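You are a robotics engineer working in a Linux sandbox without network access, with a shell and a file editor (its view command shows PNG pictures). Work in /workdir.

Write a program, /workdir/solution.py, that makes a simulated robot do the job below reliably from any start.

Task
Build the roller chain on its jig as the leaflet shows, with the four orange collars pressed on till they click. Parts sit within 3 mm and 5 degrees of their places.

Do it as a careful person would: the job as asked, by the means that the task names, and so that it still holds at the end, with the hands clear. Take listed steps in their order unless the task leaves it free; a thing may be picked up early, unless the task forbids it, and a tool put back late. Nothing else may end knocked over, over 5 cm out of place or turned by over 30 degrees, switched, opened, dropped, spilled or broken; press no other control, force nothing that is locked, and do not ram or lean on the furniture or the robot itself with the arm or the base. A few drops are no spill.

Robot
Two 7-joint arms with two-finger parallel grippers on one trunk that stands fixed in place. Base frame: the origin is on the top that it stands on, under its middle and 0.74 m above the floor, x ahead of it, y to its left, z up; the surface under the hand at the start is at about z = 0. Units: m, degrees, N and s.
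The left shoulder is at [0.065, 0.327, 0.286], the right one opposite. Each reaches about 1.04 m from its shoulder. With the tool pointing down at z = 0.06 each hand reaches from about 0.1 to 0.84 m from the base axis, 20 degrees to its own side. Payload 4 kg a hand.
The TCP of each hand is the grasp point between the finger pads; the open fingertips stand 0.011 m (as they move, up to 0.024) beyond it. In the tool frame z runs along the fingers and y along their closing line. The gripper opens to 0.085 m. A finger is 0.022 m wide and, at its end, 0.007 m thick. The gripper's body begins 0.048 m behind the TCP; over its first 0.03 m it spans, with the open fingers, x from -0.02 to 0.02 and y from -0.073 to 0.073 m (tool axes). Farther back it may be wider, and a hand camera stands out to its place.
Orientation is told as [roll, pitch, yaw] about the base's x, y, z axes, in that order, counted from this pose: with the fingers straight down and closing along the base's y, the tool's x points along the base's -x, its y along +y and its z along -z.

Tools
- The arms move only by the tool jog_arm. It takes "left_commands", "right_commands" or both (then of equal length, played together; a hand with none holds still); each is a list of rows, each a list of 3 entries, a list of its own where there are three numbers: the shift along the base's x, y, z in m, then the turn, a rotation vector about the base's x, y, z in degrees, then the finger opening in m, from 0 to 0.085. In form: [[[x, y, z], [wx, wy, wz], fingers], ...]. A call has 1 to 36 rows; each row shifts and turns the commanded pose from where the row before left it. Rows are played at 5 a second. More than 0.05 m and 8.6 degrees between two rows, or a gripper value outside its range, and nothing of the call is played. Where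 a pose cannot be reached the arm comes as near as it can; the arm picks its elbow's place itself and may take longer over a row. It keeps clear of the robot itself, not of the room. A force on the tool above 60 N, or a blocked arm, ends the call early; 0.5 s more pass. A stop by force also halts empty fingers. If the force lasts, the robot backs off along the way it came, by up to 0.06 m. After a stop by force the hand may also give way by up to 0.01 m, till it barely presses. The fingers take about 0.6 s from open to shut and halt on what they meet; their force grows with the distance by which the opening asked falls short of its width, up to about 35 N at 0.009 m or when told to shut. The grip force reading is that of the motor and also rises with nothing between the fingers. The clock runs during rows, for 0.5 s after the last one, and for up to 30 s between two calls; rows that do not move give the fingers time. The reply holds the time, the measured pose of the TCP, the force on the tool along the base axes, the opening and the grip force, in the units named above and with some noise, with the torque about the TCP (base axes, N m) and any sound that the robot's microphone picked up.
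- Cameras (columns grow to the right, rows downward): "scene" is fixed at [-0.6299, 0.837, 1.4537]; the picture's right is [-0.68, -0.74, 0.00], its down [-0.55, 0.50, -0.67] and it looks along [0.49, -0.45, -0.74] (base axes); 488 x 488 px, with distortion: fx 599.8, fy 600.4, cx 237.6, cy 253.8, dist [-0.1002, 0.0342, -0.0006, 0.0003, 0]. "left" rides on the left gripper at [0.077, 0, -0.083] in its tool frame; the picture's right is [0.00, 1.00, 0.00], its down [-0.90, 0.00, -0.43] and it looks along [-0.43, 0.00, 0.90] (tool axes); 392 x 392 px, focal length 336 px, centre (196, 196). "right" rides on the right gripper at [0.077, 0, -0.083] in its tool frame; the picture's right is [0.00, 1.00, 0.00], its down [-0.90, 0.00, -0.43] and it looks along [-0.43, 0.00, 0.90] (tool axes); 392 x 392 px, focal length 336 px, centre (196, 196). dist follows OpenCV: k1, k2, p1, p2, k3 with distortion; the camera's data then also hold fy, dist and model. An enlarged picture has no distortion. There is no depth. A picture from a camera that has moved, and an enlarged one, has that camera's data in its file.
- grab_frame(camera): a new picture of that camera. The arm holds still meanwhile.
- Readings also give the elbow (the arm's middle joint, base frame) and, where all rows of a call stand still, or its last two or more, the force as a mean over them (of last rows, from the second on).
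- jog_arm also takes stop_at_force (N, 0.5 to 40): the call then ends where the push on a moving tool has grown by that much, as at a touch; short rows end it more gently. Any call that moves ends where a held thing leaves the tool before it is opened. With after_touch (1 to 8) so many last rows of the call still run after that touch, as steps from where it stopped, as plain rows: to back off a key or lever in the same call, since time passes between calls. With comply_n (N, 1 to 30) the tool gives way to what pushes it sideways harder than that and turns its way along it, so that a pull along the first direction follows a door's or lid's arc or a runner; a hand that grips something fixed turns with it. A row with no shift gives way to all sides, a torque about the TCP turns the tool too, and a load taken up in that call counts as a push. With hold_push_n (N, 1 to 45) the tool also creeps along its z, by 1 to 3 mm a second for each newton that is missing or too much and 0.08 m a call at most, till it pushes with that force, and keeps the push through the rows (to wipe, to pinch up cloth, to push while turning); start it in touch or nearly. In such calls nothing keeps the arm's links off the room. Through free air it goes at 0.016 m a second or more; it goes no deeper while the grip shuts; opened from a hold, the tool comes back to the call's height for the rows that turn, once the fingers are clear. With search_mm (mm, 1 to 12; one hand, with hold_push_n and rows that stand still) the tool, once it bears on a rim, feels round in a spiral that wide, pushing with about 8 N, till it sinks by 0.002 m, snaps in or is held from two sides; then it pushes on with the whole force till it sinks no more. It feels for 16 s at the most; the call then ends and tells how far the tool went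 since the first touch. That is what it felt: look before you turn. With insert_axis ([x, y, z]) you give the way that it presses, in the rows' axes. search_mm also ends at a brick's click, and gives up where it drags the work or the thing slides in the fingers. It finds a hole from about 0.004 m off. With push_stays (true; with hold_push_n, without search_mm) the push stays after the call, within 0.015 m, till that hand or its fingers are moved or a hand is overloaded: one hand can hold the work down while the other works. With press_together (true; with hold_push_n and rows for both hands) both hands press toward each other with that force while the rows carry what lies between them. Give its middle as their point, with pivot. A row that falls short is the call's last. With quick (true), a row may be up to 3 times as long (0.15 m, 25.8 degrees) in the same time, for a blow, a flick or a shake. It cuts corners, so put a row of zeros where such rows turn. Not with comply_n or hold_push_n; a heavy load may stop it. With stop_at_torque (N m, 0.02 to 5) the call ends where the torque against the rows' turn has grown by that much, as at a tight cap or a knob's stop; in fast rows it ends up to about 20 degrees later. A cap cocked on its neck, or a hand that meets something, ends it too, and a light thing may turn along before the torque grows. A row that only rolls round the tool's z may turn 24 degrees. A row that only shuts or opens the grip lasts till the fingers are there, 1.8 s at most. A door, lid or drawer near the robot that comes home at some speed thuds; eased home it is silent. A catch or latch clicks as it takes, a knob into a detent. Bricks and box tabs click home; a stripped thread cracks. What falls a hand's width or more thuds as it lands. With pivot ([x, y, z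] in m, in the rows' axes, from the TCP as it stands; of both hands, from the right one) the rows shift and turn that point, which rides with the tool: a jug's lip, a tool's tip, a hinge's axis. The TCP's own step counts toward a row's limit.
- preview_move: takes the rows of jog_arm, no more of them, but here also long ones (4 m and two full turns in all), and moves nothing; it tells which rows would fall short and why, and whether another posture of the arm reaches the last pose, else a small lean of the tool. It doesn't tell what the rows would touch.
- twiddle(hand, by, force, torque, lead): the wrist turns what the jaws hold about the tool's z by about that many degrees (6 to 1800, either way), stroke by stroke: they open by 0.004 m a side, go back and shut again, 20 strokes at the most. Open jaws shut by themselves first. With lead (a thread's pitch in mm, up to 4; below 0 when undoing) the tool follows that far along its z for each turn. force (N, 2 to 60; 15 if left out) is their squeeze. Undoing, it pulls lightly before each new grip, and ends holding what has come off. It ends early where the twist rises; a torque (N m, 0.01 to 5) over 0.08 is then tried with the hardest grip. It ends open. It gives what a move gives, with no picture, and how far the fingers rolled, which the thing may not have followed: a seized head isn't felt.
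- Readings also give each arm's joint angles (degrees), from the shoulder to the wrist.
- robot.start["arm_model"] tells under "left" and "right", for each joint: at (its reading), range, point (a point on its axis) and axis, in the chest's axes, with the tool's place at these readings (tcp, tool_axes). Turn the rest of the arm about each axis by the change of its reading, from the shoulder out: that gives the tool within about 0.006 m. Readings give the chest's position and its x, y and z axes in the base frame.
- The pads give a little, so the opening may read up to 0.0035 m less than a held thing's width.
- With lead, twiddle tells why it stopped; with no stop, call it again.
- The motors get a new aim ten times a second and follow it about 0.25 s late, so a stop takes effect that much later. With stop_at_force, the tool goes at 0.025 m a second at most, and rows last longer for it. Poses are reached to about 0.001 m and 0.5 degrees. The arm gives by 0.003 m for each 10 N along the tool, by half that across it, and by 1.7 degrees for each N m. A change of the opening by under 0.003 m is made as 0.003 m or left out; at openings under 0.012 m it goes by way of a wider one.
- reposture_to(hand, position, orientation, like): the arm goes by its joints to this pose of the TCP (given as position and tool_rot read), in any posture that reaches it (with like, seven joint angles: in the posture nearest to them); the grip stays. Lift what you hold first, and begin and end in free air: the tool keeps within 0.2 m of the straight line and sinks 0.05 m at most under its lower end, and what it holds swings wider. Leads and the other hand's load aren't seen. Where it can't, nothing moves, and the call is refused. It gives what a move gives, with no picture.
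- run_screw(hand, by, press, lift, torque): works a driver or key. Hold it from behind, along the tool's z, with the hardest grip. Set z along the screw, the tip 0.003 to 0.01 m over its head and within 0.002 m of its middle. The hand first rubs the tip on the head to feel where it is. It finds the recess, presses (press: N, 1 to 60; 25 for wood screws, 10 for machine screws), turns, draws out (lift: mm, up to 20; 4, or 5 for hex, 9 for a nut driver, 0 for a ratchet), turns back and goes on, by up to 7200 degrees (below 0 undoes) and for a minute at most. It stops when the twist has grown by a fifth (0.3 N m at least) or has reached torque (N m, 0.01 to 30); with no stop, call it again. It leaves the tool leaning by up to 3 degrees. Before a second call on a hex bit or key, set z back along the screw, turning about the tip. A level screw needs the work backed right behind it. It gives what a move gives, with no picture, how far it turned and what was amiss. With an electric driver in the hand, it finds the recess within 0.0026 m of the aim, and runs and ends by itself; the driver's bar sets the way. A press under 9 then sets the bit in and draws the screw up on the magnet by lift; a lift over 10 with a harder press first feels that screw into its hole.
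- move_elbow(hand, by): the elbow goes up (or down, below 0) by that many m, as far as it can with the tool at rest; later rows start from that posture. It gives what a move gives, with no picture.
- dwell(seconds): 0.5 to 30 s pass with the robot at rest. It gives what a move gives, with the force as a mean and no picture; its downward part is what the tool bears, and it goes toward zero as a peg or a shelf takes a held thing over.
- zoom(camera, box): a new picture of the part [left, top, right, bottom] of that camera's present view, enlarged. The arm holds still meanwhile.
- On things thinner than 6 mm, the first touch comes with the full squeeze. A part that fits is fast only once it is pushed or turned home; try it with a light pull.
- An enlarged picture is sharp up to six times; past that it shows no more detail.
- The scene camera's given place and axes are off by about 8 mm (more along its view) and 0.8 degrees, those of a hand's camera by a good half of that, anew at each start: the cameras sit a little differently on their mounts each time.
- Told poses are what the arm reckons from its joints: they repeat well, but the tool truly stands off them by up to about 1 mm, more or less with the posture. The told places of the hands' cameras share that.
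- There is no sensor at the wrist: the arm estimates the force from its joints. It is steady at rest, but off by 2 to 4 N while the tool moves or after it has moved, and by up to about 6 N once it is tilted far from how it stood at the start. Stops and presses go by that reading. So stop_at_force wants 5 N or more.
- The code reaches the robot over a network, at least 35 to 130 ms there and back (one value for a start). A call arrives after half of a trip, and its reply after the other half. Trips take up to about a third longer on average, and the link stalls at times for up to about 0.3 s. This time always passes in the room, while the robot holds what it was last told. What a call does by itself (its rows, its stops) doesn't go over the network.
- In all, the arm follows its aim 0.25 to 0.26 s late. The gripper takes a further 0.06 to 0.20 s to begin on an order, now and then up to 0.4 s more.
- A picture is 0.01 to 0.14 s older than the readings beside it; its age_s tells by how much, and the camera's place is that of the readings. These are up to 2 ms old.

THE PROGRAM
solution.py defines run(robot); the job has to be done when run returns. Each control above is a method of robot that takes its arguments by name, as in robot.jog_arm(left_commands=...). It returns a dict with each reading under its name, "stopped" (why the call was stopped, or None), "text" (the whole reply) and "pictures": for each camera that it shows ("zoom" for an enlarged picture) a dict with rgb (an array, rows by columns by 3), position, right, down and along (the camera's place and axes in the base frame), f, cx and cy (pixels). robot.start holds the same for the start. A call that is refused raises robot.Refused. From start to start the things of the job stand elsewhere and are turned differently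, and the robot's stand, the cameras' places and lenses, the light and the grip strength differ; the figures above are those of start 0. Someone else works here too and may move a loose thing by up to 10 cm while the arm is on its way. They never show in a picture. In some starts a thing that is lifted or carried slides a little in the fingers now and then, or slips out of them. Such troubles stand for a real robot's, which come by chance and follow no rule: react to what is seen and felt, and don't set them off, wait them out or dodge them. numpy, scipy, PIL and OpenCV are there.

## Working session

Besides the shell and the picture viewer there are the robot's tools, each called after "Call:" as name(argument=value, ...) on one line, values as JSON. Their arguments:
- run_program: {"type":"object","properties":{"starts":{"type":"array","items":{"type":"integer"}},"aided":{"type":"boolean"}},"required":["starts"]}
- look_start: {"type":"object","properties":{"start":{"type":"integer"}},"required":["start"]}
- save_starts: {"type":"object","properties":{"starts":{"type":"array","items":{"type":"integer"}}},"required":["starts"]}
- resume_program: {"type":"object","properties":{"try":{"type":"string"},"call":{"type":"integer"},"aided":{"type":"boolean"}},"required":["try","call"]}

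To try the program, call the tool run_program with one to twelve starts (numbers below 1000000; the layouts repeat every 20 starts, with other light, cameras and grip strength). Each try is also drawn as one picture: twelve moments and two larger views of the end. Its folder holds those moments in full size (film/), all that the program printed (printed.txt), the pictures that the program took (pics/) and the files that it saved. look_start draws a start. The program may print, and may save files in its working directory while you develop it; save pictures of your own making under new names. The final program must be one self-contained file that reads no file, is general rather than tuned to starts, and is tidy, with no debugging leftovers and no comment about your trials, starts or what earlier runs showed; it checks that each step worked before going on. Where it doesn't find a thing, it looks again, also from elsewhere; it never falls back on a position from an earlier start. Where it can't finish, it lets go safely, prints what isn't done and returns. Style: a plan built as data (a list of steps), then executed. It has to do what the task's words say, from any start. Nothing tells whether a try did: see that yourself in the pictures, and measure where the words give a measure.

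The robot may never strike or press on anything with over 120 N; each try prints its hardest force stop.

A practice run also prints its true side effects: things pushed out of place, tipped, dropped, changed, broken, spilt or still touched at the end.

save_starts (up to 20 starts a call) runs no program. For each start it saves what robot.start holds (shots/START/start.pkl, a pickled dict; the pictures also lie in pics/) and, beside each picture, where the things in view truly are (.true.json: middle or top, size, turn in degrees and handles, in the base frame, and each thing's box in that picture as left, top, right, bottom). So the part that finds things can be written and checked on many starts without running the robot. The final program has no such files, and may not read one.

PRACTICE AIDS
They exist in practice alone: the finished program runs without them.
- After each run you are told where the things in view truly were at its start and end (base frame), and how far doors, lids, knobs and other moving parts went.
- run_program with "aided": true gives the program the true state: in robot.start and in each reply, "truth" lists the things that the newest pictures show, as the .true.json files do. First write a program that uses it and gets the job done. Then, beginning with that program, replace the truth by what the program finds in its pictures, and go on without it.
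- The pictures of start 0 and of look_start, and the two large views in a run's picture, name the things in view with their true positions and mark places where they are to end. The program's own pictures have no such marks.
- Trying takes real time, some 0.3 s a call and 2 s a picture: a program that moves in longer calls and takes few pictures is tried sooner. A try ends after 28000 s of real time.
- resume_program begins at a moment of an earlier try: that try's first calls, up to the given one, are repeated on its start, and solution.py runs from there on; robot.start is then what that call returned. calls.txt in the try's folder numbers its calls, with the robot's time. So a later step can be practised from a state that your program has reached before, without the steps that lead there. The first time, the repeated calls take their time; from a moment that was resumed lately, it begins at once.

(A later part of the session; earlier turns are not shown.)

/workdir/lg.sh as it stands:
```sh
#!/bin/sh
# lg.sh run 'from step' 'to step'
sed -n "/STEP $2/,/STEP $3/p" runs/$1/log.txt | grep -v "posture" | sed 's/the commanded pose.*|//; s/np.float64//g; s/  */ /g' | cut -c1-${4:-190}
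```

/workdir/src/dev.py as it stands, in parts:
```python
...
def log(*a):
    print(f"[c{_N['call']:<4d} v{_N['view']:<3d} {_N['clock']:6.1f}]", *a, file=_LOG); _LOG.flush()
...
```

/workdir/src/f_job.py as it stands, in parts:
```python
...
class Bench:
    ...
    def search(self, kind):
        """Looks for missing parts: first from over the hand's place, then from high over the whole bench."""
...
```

View /workdir/tmp/a.png

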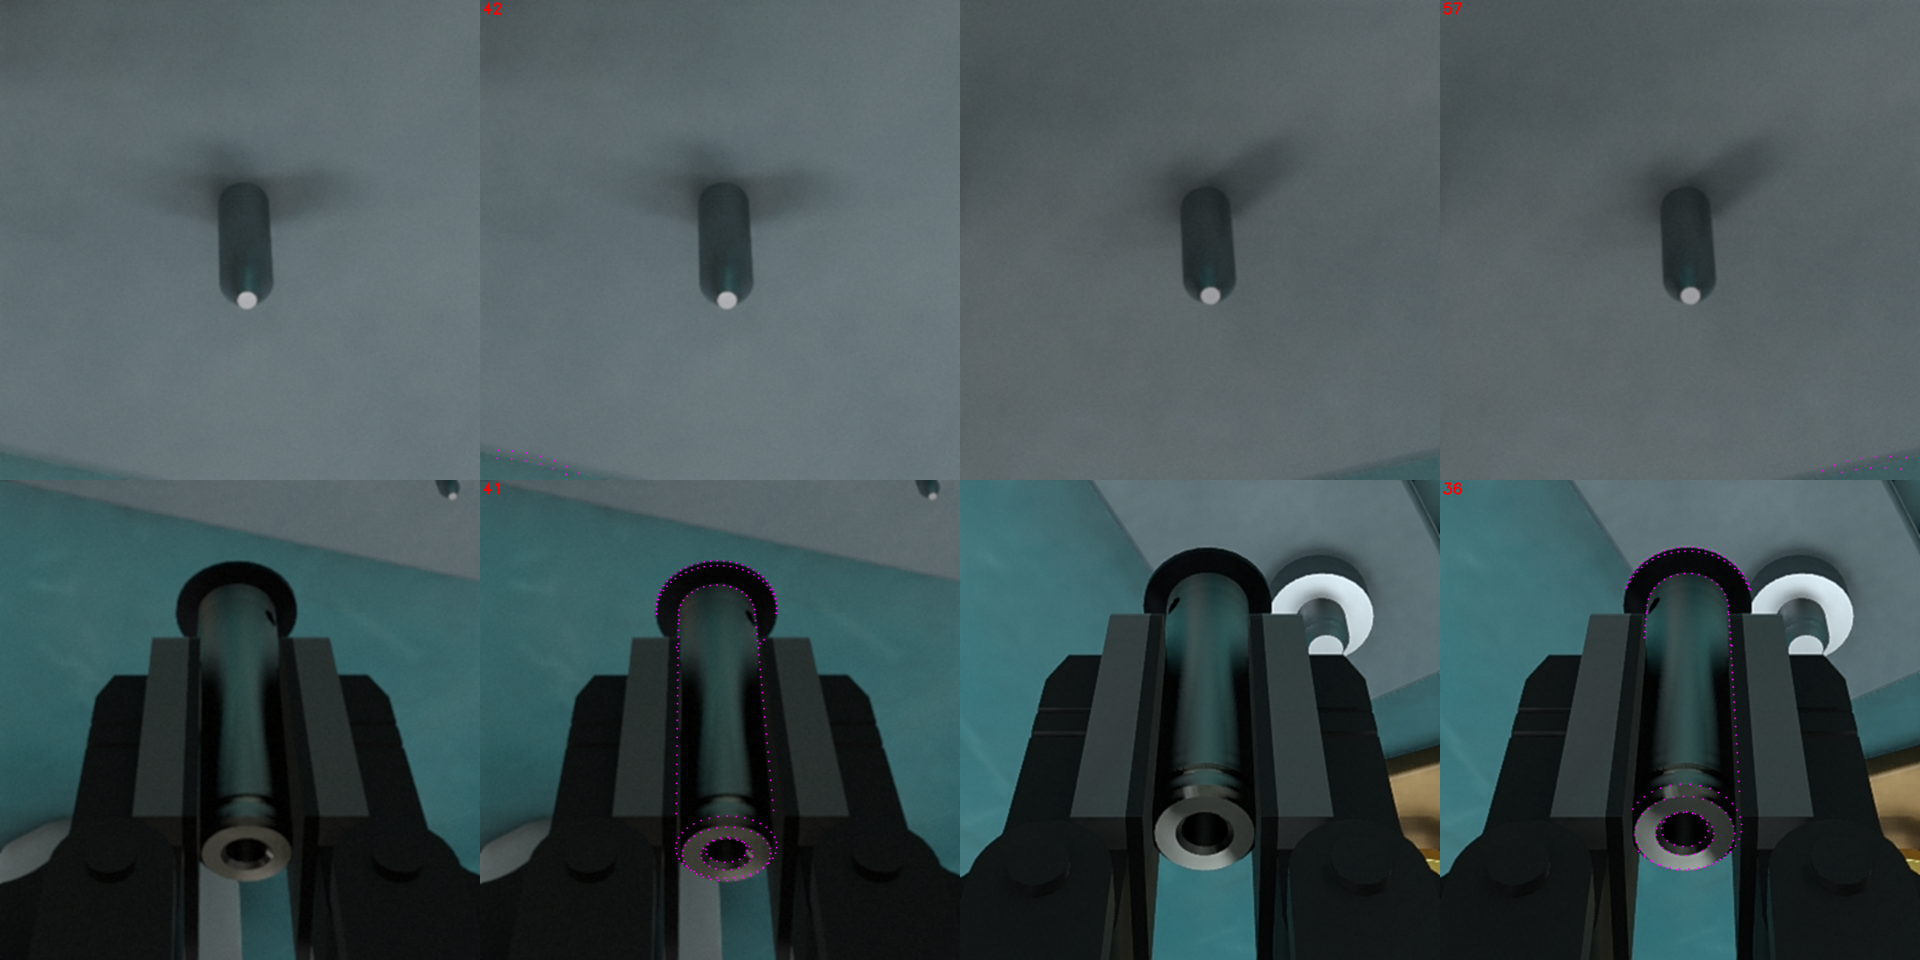

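```bash
cd /workdir && cat > t20.py <<'E'
import re,glob,numpy as np,collections
for run in sorted(glob.glob('runs/020_*')):
    D=collections.defaultdict(list); first=False
    for l in open(run+'/log.txt'):
        if 'STEP' in l: kind=next(w for w in ('pin','plate','link','collar','peg') if w in l)
        m=re.search(r'grasp \S+ (\w).* tilt (\d+)',l)
        if m: first=int(m[2])<5; side=m[1]
        m=re.search(r'held (\S+) \d+ moved (\[.*?\]) \[(.*?)\]',l)
        if m and first:
            first=False; x,y,z=eval(m[2]); D[kind].append(f'{side}{-0.62*x+0.78*z:.1f}/{0.78*x+0.62*z:.1f}/{float(m[3].split()[1]):.0f}')
    print(run[-2:],*(f'| {k} '+' '.join(v) for k,v in D.items()))
E
python3 t20.py
```

```text
16 | pin l0.2/-0.1/0 l0.0/0.0/0 l0.3/-0.3/0 l0.1/-0.1/0 | plate r-0.5/-0.2/0 l0.5/-0.3/0 r1.3/1.3/-1 l0.3/-0.0/0 | link r-1.4/-0.3/-0 r0.3/-0.2/-0 | collar l-0.1/-0.2/1 l0.2/-0.5/0 l0.1/-0.1/0 l-0.2/-0.5/0 | peg l-0.0/-0.3/0 l-0.0/-0.4/0
17 | pin l0.7/0.1/0 l1.1/-0.1/1 l0.5/-0.3/0 r0.6/-0.3/-0 | plate l-0.0/-0.4/-0 l-0.5/-0.3/-0 l-0.2/-0.2/-0 r0.3/-0.2/-0 | link l1.0/0.0/0 r-0.1/-0.2/0 r0.6/0.4/0 | collar r-0.4/0.2/0 r-0.7/-0.3/1 l-0.2/-0.7/1 l0.2/-0.3/0 | peg l1.3/-0.2/0 l2.4/-0.3/1
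18 | pin l-0.3/-0.2/0 l0.5/0.0/0 l0.1/-0.1/-0 l0.5/0.2/-0 | plate l0.3/0.1/-0 r0.1/-0.1/-0 l0.2/0.0/-0 l0.7/-0.5/0 | link l0.2/-0.1/0 r0.9/0.0/-0 r0.1/-0.1/0
21 | pin l0.3/-0.2/0 l0.2/0.0/-0 l-0.1/0.2/0 l0.1/-0.2/0 | plate r-0.2/-0.4/-0 l0.8/-0.2/-0 r0.5/-0.2/-1 l1.6/0.2/-0 | link r0.7/0.4/0 r0.4/0.1/-0 | collar l-0.8/-0.3/0 l0.3/0.1/0 l-0.2/0.1/0 l-0.4/-0.7/-0 | peg l-0.2/-0.0/-0
23 | pin l0.6/0.1/0 l0.7/-0.1/0 l0.7/-0.1/0 l0.5/0.0/0 | plate l-0.6/0.0/-0 r0.3/-0.3/-0 r1.9/-0.4/-0 r1.3/0.3/-0 r0.2/0.0/-0 | link r-0.1/0.0/-0 r-0.0/0.2/0 | collar r-1.0/-0.9/0 r-0.2/-0.8/0 l3.4/0.4/-17 l-0.9/-0.2/1 | peg l1.4/0.5/0
26 | pin l1.5/-0.2/1 l1.3/-0.1/1 l1.2/-0.3/1 l1.0/-0.3/0 | plate l-0.7/-0.2/0 r-0.2/-0.0/-0 l0.2/0.0/0 l-0.2/-0.3/-0 | link r-0.2/-0.1/-0 r0.5/0.4/0 | collar l0.2/-0.2/0 l0.5/-0.3/-0 l0.3/0.2/0 l-0.1/-0.6/-0 | peg l0.1/-0.0/0 l0.5/-0.2/0
28 | pin l4.5/4.4/0 l0.5/-0.3/0 l0.1/0.2/0 l0.6/-0.1/0 | plate r0.1/0.1/-0 l1.6/1.0/-2 r-0.1/0.1/0 r-0.0/-0.1/-0 l0.2/0.2/-0 l0.1/-0.2/-0 l0.4/0.3/-0 l0.4/0.1/-0 l0.3/-0.2/-0 l0.3/-0.2/-0 l0.3/-0.0/-0 l0.3/-0.3/-0 | link r0.1/-0.2/0 r1.3/2.0/-0
30 | pin r0.5/0.3/0 l-0.4/-0.2/-0 l-0.7/0.1/-0 | plate r-0.4/-0.2/0 l-0.4/-0.2/-0 r0.4/-0.0/-0 l0.1/-0.6/-0 l-0.2/0.2/-0 | link r1.9/2.4/-0 l0.3/0.2/0 | collar l-0.5/-0.7/-0 l-0.3/-0.1/-0 l-1.4/-1.1/-0 | peg l-0.4/0.0/-0 l-0.3/0.0/-0
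33 | pin l0.2/-0.1/0 r1.4/-0.0/1
39 | pin l5.3/4.2/-0 l0.6/-0.1/0 l0.1/-0.2/0 l0.3/-0.0/0 | plate l0.6/-0.1/-0 r-0.1/0.0/-0 l-0.4/-0.7/0 r0.3/-0.2/-1 | link l0.2/-0.2/-0 l0.5/-0.3/-0 | collar l-0.7/-0.6/1 l-0.9/-0.8/0 l0.2/-0.5/-0
```

```bash
cd /workdir && ./lg.sh 020_start18 'inner link 4-B' 'collar 1' 175 | head -90
```

```text
[c266 v98 601.9] STEP inner link 4-B 397
[c266 v98 601.9] grasp 3.5 right <[379.9, -23.2, 26.9] y110.3 l0.0 r0.0> tilt 0 [0.0, 0.0, 15.0] 28.0 44.0 398
[c268 v99 605.8] pinpoint [379.2, -23.6, 0.1] 110.5 0.86 err[0.2, 0.4, 0.5] tilt 0
[c270 v100 607.5] pinpoint [379.2, -23.3, 0.1] 110.5 0.86 err[0.2, 0.7, 0.6] tilt 0
[c271 v100 611.2] at [0.6, -0.1, 0.2] None
[c272 v100 612.8] gripped 27.5 27.7 [1.0, 0.0, 3.7]
[c273 v100 614.9] seating 3.1 <[269.4, 220.0, 52.4] y-89.6 l0.0 r0.0>
[c274 v100 620.0] > jog_arm INJECTED drop | [349.3, 109.7, 127.4]
[c274 v100 620.0] RETRY inner link 4-B the right arm was stopped: INJECTED drop
[c282 v104 625.7] search inner link [([359.3, 74.7, 16.6], 1), ([362.5, 59.5, 24.1], 3), ([357.9, 91.5, 26.6], 8), ([329.4, 77.0, 17.0], 94)] 422
[c284 v105 651.9] identify [359.3, 74.7, 16.6] [((0.9), 2, [359.6, 75.4, 16.5]), ((0.9), 2, [359.6, 75.2, 16.5]), ((0.3), 86, [338.9, 75.6, 28.0])]
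[c284 v105 651.9] route 4 faults 0.0 25.0 [<[325.7, 74.6, 118.4] y180.0 l0.0 r0.0>, <[370.1, -34.1, 111.9] y-60.0 l0.0 r0.0>]
[c286 v105 668.9] ELBOW <[369.8, -34.4, 111.5] y-59.7 l25.5 r0.2> [ 16. 34. -14. 110. -27. 42. 114.] [0.284, -0.273, 0.637]
[c288 v106 670.1] triangulate 0.87 [359.2, 75.3, 16.1] 0 foot 0.5 err[0.2, 0.3, 1.1] tilt 0
[c288 v106 670.1] grasp 3.1 right <[359.2, 75.3, 25.5] y-3.6 l0.0 r0.0> tilt 0 [0.0, 0.0, 15.0] 28.0 44.0 434
[c290 v107 676.4] pinpoint [359.1, 75.6, 0.0] 176.4 0.85 err[0.1, 0.6, 0.5] tilt 0
[c292 v108 678.2] pinpoint [359.3, 75.8, -0.0] 176.5 0.85 err[0.3, 0.8, 0.4] tilt 0
[c293 v108 681.9] at [0.7, 0.1, -0.3] None
[c294 v108 683.5] gripped 27.9 27.1 [-0.6, 1.6, 1.5]
[c295 v108 685.6] seating 2.4 <[270.1, 219.0, 51.8] y-89.9 l-0.1 r-0.1>
[c297 v109 689.7] held 0.84 198 moved [-0.1, 0.2, -0.0] [-0.3 0.2 -0. ] err[0.3, -0.1, 0.3] tilt 0
[c298 v110 689.7] support pin 4 0.84 148 [75.1, -0.3, 66.0] 0.1
[c298 v110 689.7] support post B 0.9 114 [124.8, -0.1, 38.9] 0.1
[c300 v111 693.0] held 0.82 198 moved [-0.0, 0.0, 0.0] [-0. -0.1 0. ] err[-0.8, 0.0, 0.0] tilt 0
[c301 v111 695.0] start [-0.4, 0.3, 42.2] [-1.2, 1.4, -1.3]
[c302 v111 700.3] end [-0.1, -0.1, 0.6] [-0.9, 2.0, -0.4] [-0.21, -0.07, 0.19] 27.9 False
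[c306 v112 705.0] inspect 0.87 217 [0.1, -0.0, 0.2] 0.3 -0.0 err[-0.2, -0.1, 0.1] tilt 0
[c306 v112 705.0] STEP upper plate 1-2 436
[c306 v112 705.0] grasp 28.2 left <[176.4, -71.4, 39.1] y109.8 l-12.0 r0.0> tilt 0 [0.0, 0.0, 2.0] 28.0 44.0 439
[c309 v113 717.9] pinpoint [174.3, -67.3, 19.1] 109.6 0.95 err[-0.7, -0.3, -0.9] tilt 0
[c311 v114 719.8] pinpoint [174.4, -67.5, 19.5] 109.8 0.9 err[-0.6, -0.5, -0.5] tilt 0
[c312 v114 722.5] at [0.5, -0.4, 0.3] None
[c313 v114 724.0] gripped 27.9 27.7 [0.8, 0.2, 1.2]
[c314 v114 726.1] seating 16.9 <[269.4, 374.0, 77.7] y-90.1 l-12.0 r-0.1>
[c315 v114 729.6] > jog_arm INJECTED drop | [193.6, 4.5, 114.9]
[c315 v114 729.6] RETRY upper plate 1-2 the left arm was stopped: INJECTED drop
[c323 v118 736.5] search outer plate [([175.4, -65.5, 20.4], 1), ([152.3, 38.5, 17.3], 1), ([123.8, 27.7, 15.4], 2), ([169.2, -110.1, 13.1], 2)] 445
[c325 v118 747.3] ELBOW <[192.1, -35.9, 122.3] y59.8 l25.4 r0.1> [ 33. 25. -24. 126. -35. 24. 98.] [0.2112, 0.2392, 0.6681]
[c327 v119 748.4] identify [175.4, -65.5, 20.4] [((0.95), 1, [175.0, -65.5, 21.0]), ((0.95), 1, [175.0, -65.5, 21.0])]
[c329 v120 752.5] triangulate 0.96 [175.0, -65.5, 21.4] 1 foot 19.2 err[0.0, -0.5, -0.6] tilt 0
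[c329 v120 752.5] grasp 27.2 left <[177.2, -70.7, 39.7] y112.6 l-18.0 r0.0> tilt 1 [0.0, 0.0, 2.0] 28.0 44.0 453
[c331 v121 761.6] pinpoint [174.9, -65.7, 19.9] 112.9 0.81 err[-0.1, -0.7, -0.1] tilt 0
[c333 v122 763.5] pinpoint [175.0, -65.7, 19.8] 112.8 0.81 err[0.0, -0.7, -0.2] tilt 0
[c334 v122 766.4] at [-0.4, 0.3, 0.1] None
[c335 v122 767.9] gripped 27.9 28.0 [1.6, -0.6, 0.8]
[c336 v122 770.0] seating 14.6 <[270.0, 374.9, 77.0] y-90.5 l-17.8 r-0.2>
[c338 v122 778.1] ELBOW <[324.5, 374.8, 110.1] y-90.2 l-17.9 r-0.2> [ -2. 22. 33. 131. -37. 47. -26.] [0.2228, 0.343, 0.674]
[c340 v123 779.2] held 0.9 132 moved [-0.1, 0.2, 0.2] [-0.2 -0.2 0.1] err[0.2, 0.2, -0.9] tilt 1
[c341 v124 779.2] support pin 1 0.88 108 [-74.9, 0.3, 65.6] 0.4
[c341 v124 779.2] support pin 2 0.83 108 [-24.7, 0.2, 65.7] 0.2
[c343 v125 782.4] held 0.91 132 moved [-0.6, 0.0, 0.8] [-0.2 -0.3 0.1] err[-0.1, -0.6, -0.8] tilt 0
[c344 v125 784.2] start [-0.1, -0.3, 11.8] [1.7, -0.6, 1.5]
[c345 v125 787.3] end [0.4, -0.6, 0.0] [0.4, 0.3, 2.1] [0.0, -0.14, -0.05] 27.9 False
[c349 v126 792.1] inspect 0.94 114 [-0.0, -0.2, -0.6] 0.6 -0.1 err[0.3, -0.3, 0.3] tilt 0
[c349 v126 792.1] STEP upper plate 3-4 455
[c349 v126 792.1] grasp 61.4 left <[145.8, 13.9, 38.2] y110.0 l-24.0 r0.0> tilt 0 [-18.0, 0.0, 2.0] 28.0 44.0 470
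[c351 v127 814.0] pinpoint [136.9, 38.0, 19.6] 109.8 0.9 err[-0.1, -0.0, -0.4] tilt 0
[c353 v128 815.9] pinpoint [136.8, 37.5, 20.1] 109.6 0.87 err[-0.2, -0.5, 0.1] tilt 0
[c354 v128 818.8] at [-0.9, 0.9, 0.8] None
[c355 v128 820.2] gripped 27.9 27.5 [-0.5, 1.2, 0.0]
[c356 v128 822.3] seating 16.1 <[269.1, 245.4, 77.0] y90.2 l-23.7 r-0.1>
[c358 v129 825.8] held 0.81 132 moved [-0.8, 0.6, 0.2] [-0.6 0.5 0.3] err[-0.4, 0.2, -0.1] tilt 1
[c359 v130 825.8] support pin 3 0.82 108 [25.3, 0.3, 66.1] 0.1
[c359 v130 825.8] support pin 4 0.87 108 [75.3, 0.0, 66.1] 0.1
[c361 v131 828.6] held 0.75 131 moved [0.3, 0.1, -0.1] [-0.1 -0.2 0.3] err[-0.2, -0.6, 0.1] tilt 1
[c362 v131 830.4] start [-0.4, 0.3, 12.2] [-0.2, 1.5, -0.5]
[c363 v131 832.9] > jog_arm stopped in row 10 (left hand): the force on the tool changed by as much as was asked; [269.3, 244.5, 82.0]
[c363 v131 832.9] end [-0.6, -0.2, 5.2] [-1.2, 0.9, -0.7] [-0.24, -0.12, 0.06] 27.9 False
[c363 v131 832.9] RETRY upper plate 3-4 the outer plate did not go home
[c365 v131 836.0] seating 18.2 <[269.9, 244.7, 76.8] y90.6 l-24.0 r-1.1>
[c367 v132 837.5] held 0.79 132 moved [-0.5, -0.0, 0.6] [-0.1 -0.1 -0.1] err[0.0, 0.2, -0.2] tilt 1
[c368 v133 837.5] support pin 3 0.82 108 [25.0, -0.1, 66.1] 0.2
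[c368 v133 837.5] support pin 4 0.88 108 [74.9, -0.2, 66.1] 0.1
[c370 v134 840.2] held 0.75 131 moved [0.4, 0.0, -0.4] [0.2 0. 0. ] err[-0.6, -0.6, -0.7] tilt 1
[c371 v134 842.0] start [0.6, 0.1, 11.8] [-0.7, 0.7, 2.1]
[c372 v134 845.2] end [0.2, -0.1, 0.4] [2.1, -0.9, 1.0] [-0.21, 0.09, 0.1] 27.9 False
[c376 v135 849.9] inspect 0.84 80 [0.0, 5.1, -1.7] 4.9 0.1 err[-0.1, -0.0, 1.3] tilt 10
[c378 v136 856.3] inspect 0.92 76 [0.0, -0.1, -1.9] 7.0 -0.1 err[-0.1, -0.0, 1.3] tilt 10
[c378 v136 856.3] RETRY upper plate 3-4 upper plate 3-4 is not in its seat
[c385 v140 860.9] search outer plate [([253.9, 264.9, 58.5], 5), ([245.2, 398.5, 61.5], 1), ([248.8, 418.4, 34.1], 5)] 490
[c387 v141 880.0] identify [253.9, 264.9, 58.5] [((0.93), 11, [269.8, 269.7, 58.5]), ((0.91), 11, [269.7, 269.6, 59.1])]
[c389 v142 891.8] triangulate 0.93 [270.0, 270.0, 56.6] 10 foot 48.2 err[0.0, 0.0, -1.4] tilt 10
[c389 v142 891.8] grasp 24.1 left <[270.0, 265.1, 74.9] y89.9 l-18.0 r0.0> tilt 10 [0.0, 0.0, 2.0] 28.0 44.0 505
[c391 v143 905.7] pinpoint [270.0, 270.3, 57.0] tilt 10 0.92 err[0.0, 0.3, -1.0] tilt 10
[c393 v144 907.3] pinpoint [269.9, 270.3, 57.2] tilt 10 0.92 err[-0.1, 0.3, -0.8] tilt 10
[c394 v144 910.5] at [0.3, -0.1, -0.1] None
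[c395 v144 912.0] gripped 27.9 28.3 [-0.3, 0.1, 1.7]
[c396 v144 914.2] seating 11.5 <[270.6, 268.0, 78.0] y89.7 l-8.3 r1.3>
[c398 v145 916.1] held 0.87 128 moved [0.6, -0.2, -0.4] [0.1 0.1 0.1] err[0.1, -1.1, -0.1] tilt 0
[c399 v146 916.1] support pin 3 0.74 108 [25.5, -0.1, 66.2] 0.2
```

```bash
cd /workdir && ls && wc -l src/*.py && cat mk.sh && cat lg.sh && cat ed.py
```

```text
__pycache__
body.py
body_drop.py
devlib.py
e1.py
e2.py
e3.py
ed.py
k2.py
kin.py
layouts.json
lg.sh
mk.sh
mont.py
off.py
pics
plates_near.py
runs
shots
solution.py
src
src_bak_1
start0
t1.py
t10.py
t11.py
t12.py
t13.py
t14.py
t15.py
t16.py
t17.py
t18.py
t19.py
t2.py
t20.py
t3.py
t4.py
t5.py
t6.py
t7.py
t8.py
t9.py
tmp
   96 src/a_head.py
  159 src/b_shapes.py
  189 src/c_parts.py
  450 src/d_vision.py
   88 src/dev.py
  217 src/e_arm.py
  297 src/f_job.py
   27 src/g_plan.py
  446 src/h_work.py
 1969 total
#!/bin/sh
cd /workdir && cat src/[a-y]_*.py src/dev.py ${1:-body.py} > solution.py && python3 -m py_compile solution.py && echo built
#!/bin/sh
# lg.sh run 'from step' 'to step'
sed -n "/STEP $2/,/STEP $3/p" runs/$1/log.txt | grep -v "posture" | sed 's/the commanded pose.*|//; s/np.float64//g; s/  */ /g' | cut -c1-${4:-190}
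def sub(f,a,b):
    f='/workdir/src/'+f
    s=open(f).read(); assert s.count(a)==1,(f,a,s.count(a)); open(f,'w').write(s.replace(a,b))
def between(f,a,b,new):
    f='/workdir/src/'+f
    s=open(f).read(); assert s.count(a)==1,(f,a,s.count(a)); i=s.index(a); j=s.index(b,i+1) if b else len(s); open(f,'w').write(s[:i]+new+s[j:])
```

```bash
cd /workdir && cat src/a_head.py src/b_shapes.py src/c_parts.py
```

```text
"""Builds the roller chain on its jig: pins, lower plates, inner links, upper plates, collars, pegs.

Parts are found and measured by fitting outline models to the hand cameras' pictures. Every part is
measured before the grip, again in the fingers, and once more in its seat before the next step begins.
Lengths are in m and angles in degrees; the tables of shapes are in mm.
"""
import contextlib
import functools
import itertools
import math
from collections import namedtuple

import cv2
import numpy as np
from scipy.spatial.transform import Rotation

MM = 0.001
UP = np.array([0.0, 0.0, 1.0])


class Trouble(Exception):
    """A move or a check that failed; the step that met it may try again."""


class Unreached(Trouble):
    """The arm did not come to where it was sent."""


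# ---------------------------------------------------------------- geometry

def turn(axis, degrees):
    """Rotation matrix about the axis 'x', 'y' or 'z'."""
    c, s = math.cos(math.radians(degrees)), math.sin(math.radians(degrees))
    return np.array({'x': [[1, 0, 0], [0, c, -s], [0, s, c]],
                     'y': [[c, 0, s], [0, 1, 0], [-s, 0, c]],
                     'z': [[c, -s, 0], [s, c, 0], [0, 0, 1]]}[axis], float)


def unit(v):
    return v / np.maximum(np.linalg.norm(v, axis=-1, keepdims=True), 1e-12)


def heading(v):
    return math.degrees(math.atan2(v[1], v[0]))


def level(yaw):
    """The horizontal unit vector with that heading."""
    return turn('z', yaw)[:, 0]


def wrap(angle, period=360.0):
    return (angle + period / 2) % period - period / 2


def apart(a, b):
    """Horizontal distance."""
    return math.hypot(a[0] - b[0], a[1] - b[1])


class Pose:
    """A rigid placement: rotation matrix R and origin t."""

    def __init__(self, t=(0, 0, 0), R=None):
        self.t = np.array(t, float)
        self.R = np.eye(3) if R is None else np.array(R, float)

    def __mul__(self, other):
        return Pose(self.t + self.R @ other.t, self.R @ other.R)

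    def __call__(self, points):
        return np.asarray(points) @ self.R.T + self.t

    def inverse(self):
        return Pose(-self.R.T @ self.t, self.R.T)

    def shifted(self, by):
        return Pose(self.t + by, self.R)

    def nudged(self, twist, axes):
        """Shifted by twist[:3] and turned about its origin by twist[3:] (radians), both in the given axes."""
        return Pose(self.t + axes @ twist[:3], Rotation.from_rotvec(axes @ twist[3:]).as_matrix() @ self.R)

    @property
    def yaw(self):
        return heading(self.R[:, 0])

    @property
    def tilt(self):
        return math.degrees(math.acos(np.clip(self.R[2, 2], -1, 1)))


def difference(start, goal):
    """The shift and the rotation vector that lead from one pose to another."""
    return goal.t - start.t, Rotation.from_matrix(goal.R @ start.R.T).as_rotvec(degrees=True)


# ---------------------------------------------------------------- shapes

def block(z0, z1, r, hx=0.0, hy=0.0, x=0.0, y=0.0):
    """An upright prism on a rectangle of half sizes hx, hy grown by r: a cylinder, a link plate or a box."""
    return np.array([x, y, hx, hy, r, z0, z1]) * MM


def rim(z, r, hx=0.0, hy=0.0, x=0.0):
    """A level edge with the outline of a block."""
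    return block(z, z, r, hx, hy, x)


def rim_points(shape, spacing):
    """Points and tangents along a rim."""
    x, y, hx, hy, r, z, _ = shape
    points, tangents = [], []
    corners = np.array([[hx, hy], [-hx, hy], [-hx, -hy], [hx, -hy]])
    for k in range(4):
        n = max(3, round(r * math.pi / 2 / spacing)) if r else 0
        a = (k + (np.arange(n) + 0.5) / max(n, 1)) * math.pi / 2
        points.append(corners[k] + r * np.c_[np.cos(a), np.sin(a)])
        tangents.append(np.c_[-np.sin(a), np.cos(a)])
        side = corners[(k + 1) % 4] - corners[k]
        n = round(np.linalg.norm(side) / spacing / 2)
        share = (np.arange(n)[:, None] + 0.5) / max(n, 1)
        points.append(corners[k] + r * level(90 * (k + 1))[:2] + share * side)
        tangents.append(np.tile(unit(side), (n, 1)))
    points, tangents = np.vstack(points) + (x, y), np.vstack(tangents)
    return np.c_[points, np.full(len(points), z)], np.c_[tangents, np.zeros(len(points))]


def flank_points(shape, eye, spacing):
    """Points and tangents along the two upright lines where a block's side turns away from the eye."""
    x, y, hx, hy, r, z0, z1 = shape
    corners = np.array([[hx, hy], [-hx, hy], [-hx, -hy], [hx, -hy]]) + (x, y) - eye[:2]
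    reach = np.linalg.norm(corners, axis=1)
    n = int((z1 - z0) / spacing / 1.5)
    if n < 2 or reach.min() < r + 2 * MM:
        return np.zeros((0, 3)), np.zeros((0, 3))
    middle = math.atan2(y - eye[1], x - eye[0])
    bearing = wrap(np.arctan2(corners[:, 1], corners[:, 0]) - middle, 2 * math.pi)
    points = []
    for sign in (1, -1):
        graze = bearing + sign * np.arcsin(r / reach)
        k = np.argmax(sign * graze)
        foot = eye[:2] + math.sqrt(reach[k] ** 2 - r * r) * level(math.degrees(middle + graze[k]))[:2]
        points.append(np.c_[np.tile(foot, (n, 1)), z0 + (np.arange(n) + 0.5) / n * (z1 - z0)])
    return np.vstack(points), np.tile(UP, (2 * n, 1))


def outside(flat, shape):
    """Signed level distance of points from a block's outline."""
    x, y, hx, hy, r = shape[:5]
    beyond = np.abs(flat - (x, y)) - (hx, hy)
    return np.linalg.norm(beyond.clip(0), axis=-1) + beyond.max(-1).clip(None, 0) - r


class Shape:
    """Solid blocks, and the rims and flanks that show as edges in a picture."""

    def __init__(self, blocks, rims=(), flanks=(), spacing=1.2 * MM):
        self.blocks, self.rims, self.flanks, self.spacing = list(blocks), list(rims), list(flanks), spacing
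        sampled = [rim_points(shape, spacing) for shape in rims] or [(np.zeros((0, 3)),) * 2]
        self.points, self.tangents = (np.vstack(part) for part in zip(*sampled))
        extents = np.array([[b[0] + s * (b[2] + b[4]), b[1] + s * (b[3] + b[4]), b[5 if s < 0 else 6]]
                            for b in self.blocks for s in (-1, 1)])
        self.corners = np.array(list(itertools.product(*zip(extents.min(0), extents.max(0)))))
        self.middle, self.size = self.corners.mean(0), np.ptp(self.corners, axis=0)

    @classmethod
    def of(cls, members):
        """One shape made of several, each given with its place."""
        return cls(*([item + (x, y, 0, 0, 0, z, z) for shape, (x, y, z) in members for item in getattr(shape, name)]
                     for name in ('blocks', 'rims', 'flanks')), spacing=0.8 * MM)

    def edges(self, eye):
        parts = [(self.points, self.tangents)] + [flank_points(b, eye, self.spacing) for b in self.flanks]
        return tuple(np.vstack(part) for part in zip(*parts))

    def hides(self, points, eye, grow):
        """Which points lie behind the blocks, grown by so much, as seen from the eye."""
        hidden = np.zeros(len(points), bool)
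        rays = eye - points
        rays[np.abs(rays) < 1e-9] = 1e-9
        for shape in self.blocks:
            x, y, hx, hy, r, z0, z1 = shape
            low = np.array([x - hx - r, y - hy - r, z0]) - grow
            high = np.array([x + hx + r, y + hy + r, z1]) + grow
            a, b = (low - points) / rays, (high - points) / rays
            enter, leave = np.minimum(a, b).max(1).clip(0), np.maximum(a, b).min(1).clip(None, 1)
            k = np.flatnonzero((enter < leave) & ~hidden)
            if len(k):
                steps = enter[k, None] + (leave - enter)[k, None] * np.linspace(0.02, 0.98, 9)
                hidden[k] = outside(points[k, None, :2] + steps[..., None] * rays[k, None, :2], shape).min(1) < grow
        return hidden

    def distances(self, points):
        """How far the points are from the blocks; below zero for those inside."""
        heights = points[:, 2]
        return np.min([np.maximum(outside(points[:, :2], b), np.maximum(b[5] - heights, heights - b[6]))
                       for b in self.blocks], axis=0)

    def skin(self):
        """Points on the sides of the blocks, closer together on the thin ones."""
        points = []
        for shape in self.blocks:
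            spacing = np.clip(min(shape[2:4]) + shape[4], 4 * MM, 12 * MM)
            ring = rim_points(shape, spacing / 2)[0]
            for z in np.linspace(shape[5], shape[6], 2 + int((shape[6] - shape[5]) / spacing)):
                points.append(np.c_[ring[:, :2], np.full(len(ring), z)])
        return np.vstack(points)


Body = namedtuple('Body', 'shape pose')
PAD = 11 * MM  # half the width of a finger


def clearance(body, others):
    """Least distance between a body and the others."""
    points = body.pose(body.shape.skin)
    return min((other.shape.distances(other.pose.inverse()(points)).min() for other in others), default=math.inf)


def height_range(body):
    heights = body.pose(body.shape.skin)[:, 2]
    return heights.min(), heights.max()


def fingertip(opening):
    """How far the fingertips stand beyond the TCP."""
    return 0.024 - 0.057 + math.sqrt(0.057 ** 2 - (opening / 2 - 0.006) ** 2)


@functools.lru_cache(maxsize=None)
def hand_shape(opening_mm, with_fingers, with_palm):
    """In the tool frame: the fingers, and the palm, which is the gripper's body with the camera and the wrist."""
    half, tip = opening_mm / 2, fingertip(opening_mm * MM) / MM
    finger_blocks = [part for s in (1, -1) for part in (
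        block(tip - 40, tip, 0.5, PAD / MM - 0.5, 3.4, y=s * (half + 3.9)),
        block(tip - 46, tip - 6, 0.5, 8.5, 3, y=s * (half + 10.5)),
        block(-80, tip - 40, 2, 15, 16, y=s * (half + 18)))]
    palm_blocks = [block(-100, -46, 4, 15, min(73, half + 52)), block(-350, -97, 46),
                   block(-125, -80, 3, 11, 17, x=-42), block(-120, -82, 3, 27, 19, x=68),
                   block(-220, -128, 10, 12, 36, x=58)]
    return Shape(finger_blocks * with_fingers + palm_blocks * with_palm)


def fingers(tool, opening):
    return Body(hand_shape(round(opening / MM), True, False), tool)


def palm(tool):
    return Body(hand_shape(40, False, True), tool)


def hand(tool, opening):
    return Body(hand_shape(round(opening / MM), True, True), tool)


# ---------------------------------------------------------------- the things of the job

def is_dim(r, g, b):
    return (np.maximum(np.maximum(r, g), b) < 105) & (g < 1.25 * r + 12)


def is_dark(r, g, b):
    return is_dim(r, g, b) & (r < 1.3 * b + 12)


def is_orange(r, g, b):
    return (r > 1.33 * g) & (r > 1.6 * b) & (r > 55)


def is_blue(r, g, b):
    return (b > 1.3 * g) & (b > 1.5 * r) & (b > 50)


def is_brass(r, g, b):
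    golden, glaring = (g > 0.68 * r) & (g > 1.8 * b), (g > 0.86 * r) & ((g > 1.3 * b) | (g > 205))
    return (r > 0.85 * g) & (g > 55) & (golden | glaring)


def is_steel(r, g, b):
    return (r > 0.68 * np.maximum(g, b)) & (b > 0.75 * r) & (g > 50)


def is_paper(r, g, b):
    return (r > 0.78 * np.maximum(g, b)) & (b > 0.72 * r) & (g > 125)


def is_wood(r, g, b):
    return (r > 1.1 * g) & (g > 1.1 * b)


def is_table(r, g, b):
    return (r < 0.72 * g) & (g > 35)


def ring(radius, z, count=8):
    return np.array([radius * level(360 * k / count) + z * UP for k in range(count)]) * MM


def row(z):
    return np.array([[x, y, z] for x in (-12, 0, 12) for y in (-7, 7)]) * MM


def stalk(z0, z1):
    return np.linspace(z0 * UP, z1 * UP, 6) * MM


def ears(z):
    return np.array([[x, 0, z] for x in (-8.5, -7.5, 7.5, 8.5)]) * MM


class Kind:
    """A kind of part, with its origin in the middle of its foot and its own x along its length.

    marks: colour tests, each with the spots that pass it; lying_marks, if other, when the part is on its side.
    rests: heights of the foot where it is laid out. tilts: about its x, at which it can rest on the table.
    widths: across its x and y, and its z if it can be gripped that way.
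    points: where it can be gripped, the best first. depth: how far the fingertips go beyond such a point.
    """

    def __init__(self, name, shape, marks, rests, tilts=(0,), widths=(0, 0), points=(), depth=0, lying_marks=None):
        self.name, self.shape, self.tilts = name, shape, tilts
        self.marks, self.lying_marks = marks, lying_marks or marks
        self.rests, self.widths, self.points, self.depth = (np.array(v) * MM for v in (rests, widths, points, depth))
        self.round = widths[0] == widths[1]
        self.height = shape.size[2]


PIN = Kind('pin', Shape(
    [block(0, 3.2, 5.9), block(3.3, 4.4, 9.4), block(4.4, 47.1, 5.9), block(48, 48, 0)],
    [rim(0, 5.2), rim(0, 3), rim(4.3, 9.52), rim(4.6, 6), rim(47.1, 6), rim(48, 5.2), rim(48, 3.03), rim(47.35, 2.45),
     rim(3.1, 9.52)],
    [block(6, 43, 6)], spacing=MM),
    [(is_dark, ring(7.8, 4.5))], rests=(10, 0), tilts=(0, 94, 180), widths=(12, 12),
    points=[(0, 0, 34), (0, 0, 22)], depth=14, lying_marks=[(is_steel, stalk(10, 40)), (is_dim, ears(3.7))])
PLATE = Kind('outer plate', Shape(
    [block(0, 4, 13.5, 25)],
    [rim(4, 13.7, 25), rim(4, 6.5, x=25), rim(4, 6.5, x=-25)], spacing=1.6 * MM),
    [(is_brass, row(4))], rests=(20, 10, 0), widths=(77.5, 28),
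    points=[(0, 0, 2), (18, 0, 2), (-18, 0, 2)], depth=5)
LINK = Kind('inner link', Shape(
    [block(0, 4.3, 13.8, 25), block(27.3, 30.9, 13.8, 25), block(4, 28, 13, x=25), block(4, 28, 13, x=-25)],
    [rim(30.9, 13.9, 25), rim(30.85, 6.6, x=25), rim(30.85, 6.6, x=-25), rim(0.5, 13.85, 25), rim(27.3, 13.82, 25),
     rim(4.3, 13.7, x=25), rim(4.3, 13.7, x=-25)],
    [block(5, 26.5, 13.5, x=25), block(5, 26.5, 13.5, x=-25)], spacing=1.6 * MM),
    [(is_dark, row(30))], rests=(0, 10), tilts=(0, 90), widths=(78, 28, 31),
    points=[(0, 0, 15), (18, 0, 15), (-18, 0, 15)], depth=13)
COLLAR = Kind('collar', Shape(
    [block(0, 8.3, 9.9), block(8.3, 9, 9.3)],
    [rim(9, 9.42), rim(8.34, 10), rim(0.5, 10), rim(9, 4.37), rim(0, 6.95), rim(0, 9.5)],
    [block(0.5, 8.3, 10)]),
    [(is_orange, ring(7, 6))], rests=(10, 0), tilts=(0, 90, 180), widths=(20, 20), points=[(0, 0, 4.5)], depth=3.3)
PEG = Kind('peg', Shape(
    [block(0, 23, 2.2), block(23, 50.9, 7.4), block(50.9, 53, 5.9)],
    [rim(53, 6), rim(50.9, 7.5), rim(22.9, 7.5)],
    [block(24, 50, 7.5), block(2, 22, 2.2)]),
    [(is_blue, ring(4.5, 44))], rests=(13,), tilts=(90, 180), widths=(15, 15),
    points=[(0, 0, 41), (0, 0, 31)], depth=13)
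POST = Kind('post', Shape(
    [block(0, 8.8, 11.9), block(8.8, 15.5, 5.6), block(15.5, 21, 3.7)],
    [rim(8.85, 12.05), rim(21, 3.74), rim(8.85, 5.7)],
    [block(9, 15.5, 5.68), block(0.5, 8.5, 12)]), [(is_steel, ring(9, 8.8))], rests=(18,))
SPIKE = Kind('spike', Shape(
    [block(0, 13, 2.2), block(13, 17.2, 0.7)],
    [rim(17.2, 0.77), rim(0.2, 2.3)], [block(0.5, 13, 2.27)], spacing=0.5 * MM),
    [(is_steel, ring(1, 8))], rests=(18,))
PARTS = (PIN, PLATE, LINK, COLLAR, PEG)

TRAY_TOP = 10 * MM
PEG_HOLDER = Shape([block(0, 36, 0, 55, 14)])
JIG_TOP = 18 * MM
JIG_BAR = Shape([block(0, 18, 0, 160, 32)])
FIXTURES = {'post A': (POST, -125), 'spike 1': (SPIKE, -75), 'spike 2': (SPIKE, -25),
            'spike 3': (SPIKE, 25), 'spike 4': (SPIKE, 75), 'post B': (POST, 125)}
JIG_PEGS = Shape.of([(kind.shape, (along * MM, 0, JIG_TOP)) for kind, along in FIXTURES.values()])

STAND_WIDTH, STAND_SLANT = 0.42, 55
STAND_FACE = Shape([block(-12, 0, 0, 150, 212, x=150)])
STAND_BACK = Shape([block(0, 245, 0, 15, 212, x=185), block(0, 10, 0, 100, 212, x=100)])


class Part(namedtuple('Part', 'kind pose')):
    """One part in its place."""

    @property
    def shape(self):
        return self.kind.shape

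    @property
    def middle(self):
        return self.pose(self.shape.middle)

    @property
    def foot(self):
        return height_range(self)[0]

    @property
    def upright(self):
        return self.pose.tilt < 5

    @property
    def lying(self):
        return 45 < self.pose.tilt < 135

    @property
    def marks(self):
        marks = self.kind.lying_marks if self.lying else self.kind.marks
        return [(colour, self.pose(spots)) for colour, spots in marks]

    def shifted(self, by):
        return Part(self.kind, self.pose.shifted(by))

    def resting_on(self, z):
        return self.shifted((z - self.foot) * UP)

    def turned(self, R):
        """Turned about its middle."""
        return Part(self.kind, Pose(self.middle, R) * Pose(-self.middle) * self.pose)

    def reversed(self):
        """In the same place, with head and foot changed over."""
        return Part(self.kind, self.pose * Pose(self.kind.height * UP, turn('x', 180)))


def stances(kind, tilt, floor):
    """The part at that tilt on a floor, with its middle over the origin, at each yaw that makes a difference."""
    part = Part(kind, Pose(R=turn('x', tilt)))
    part = part.shifted(-part.middle).resting_on(floor)
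    yaws = range(0, 180, 6) if not kind.round else range(0, 360, 6) if part.lying else [0]
    return [Part(kind, Pose(R=turn('z', yaw)) * part.pose) for yaw in yaws]


def overlap(part, other):
    """Whether two parts cover the same ground, so that only one of them can be real."""
    hulls = [cv2.convexHull((p.pose(p.shape.skin)[:, :2] / MM).astype(np.float32)) for p in (part, other)]
    return cv2.intersectConvexConvex(*hulls)[0] > 0.15 * min(map(cv2.contourArea, hulls))


def clash(part, other):
    """Whether a part that seems to show is only another view of a known one, or would reach into it."""
    if part.kind is other.kind and apart(part.middle, other.middle) < 0.008:
        return abs(part.middle[2] - other.middle[2]) < 0.02
    return (other.shape.distances((other.pose.inverse() * part.pose)(part.shape.skin)) < -1.5 * MM).mean() > 0.08
```

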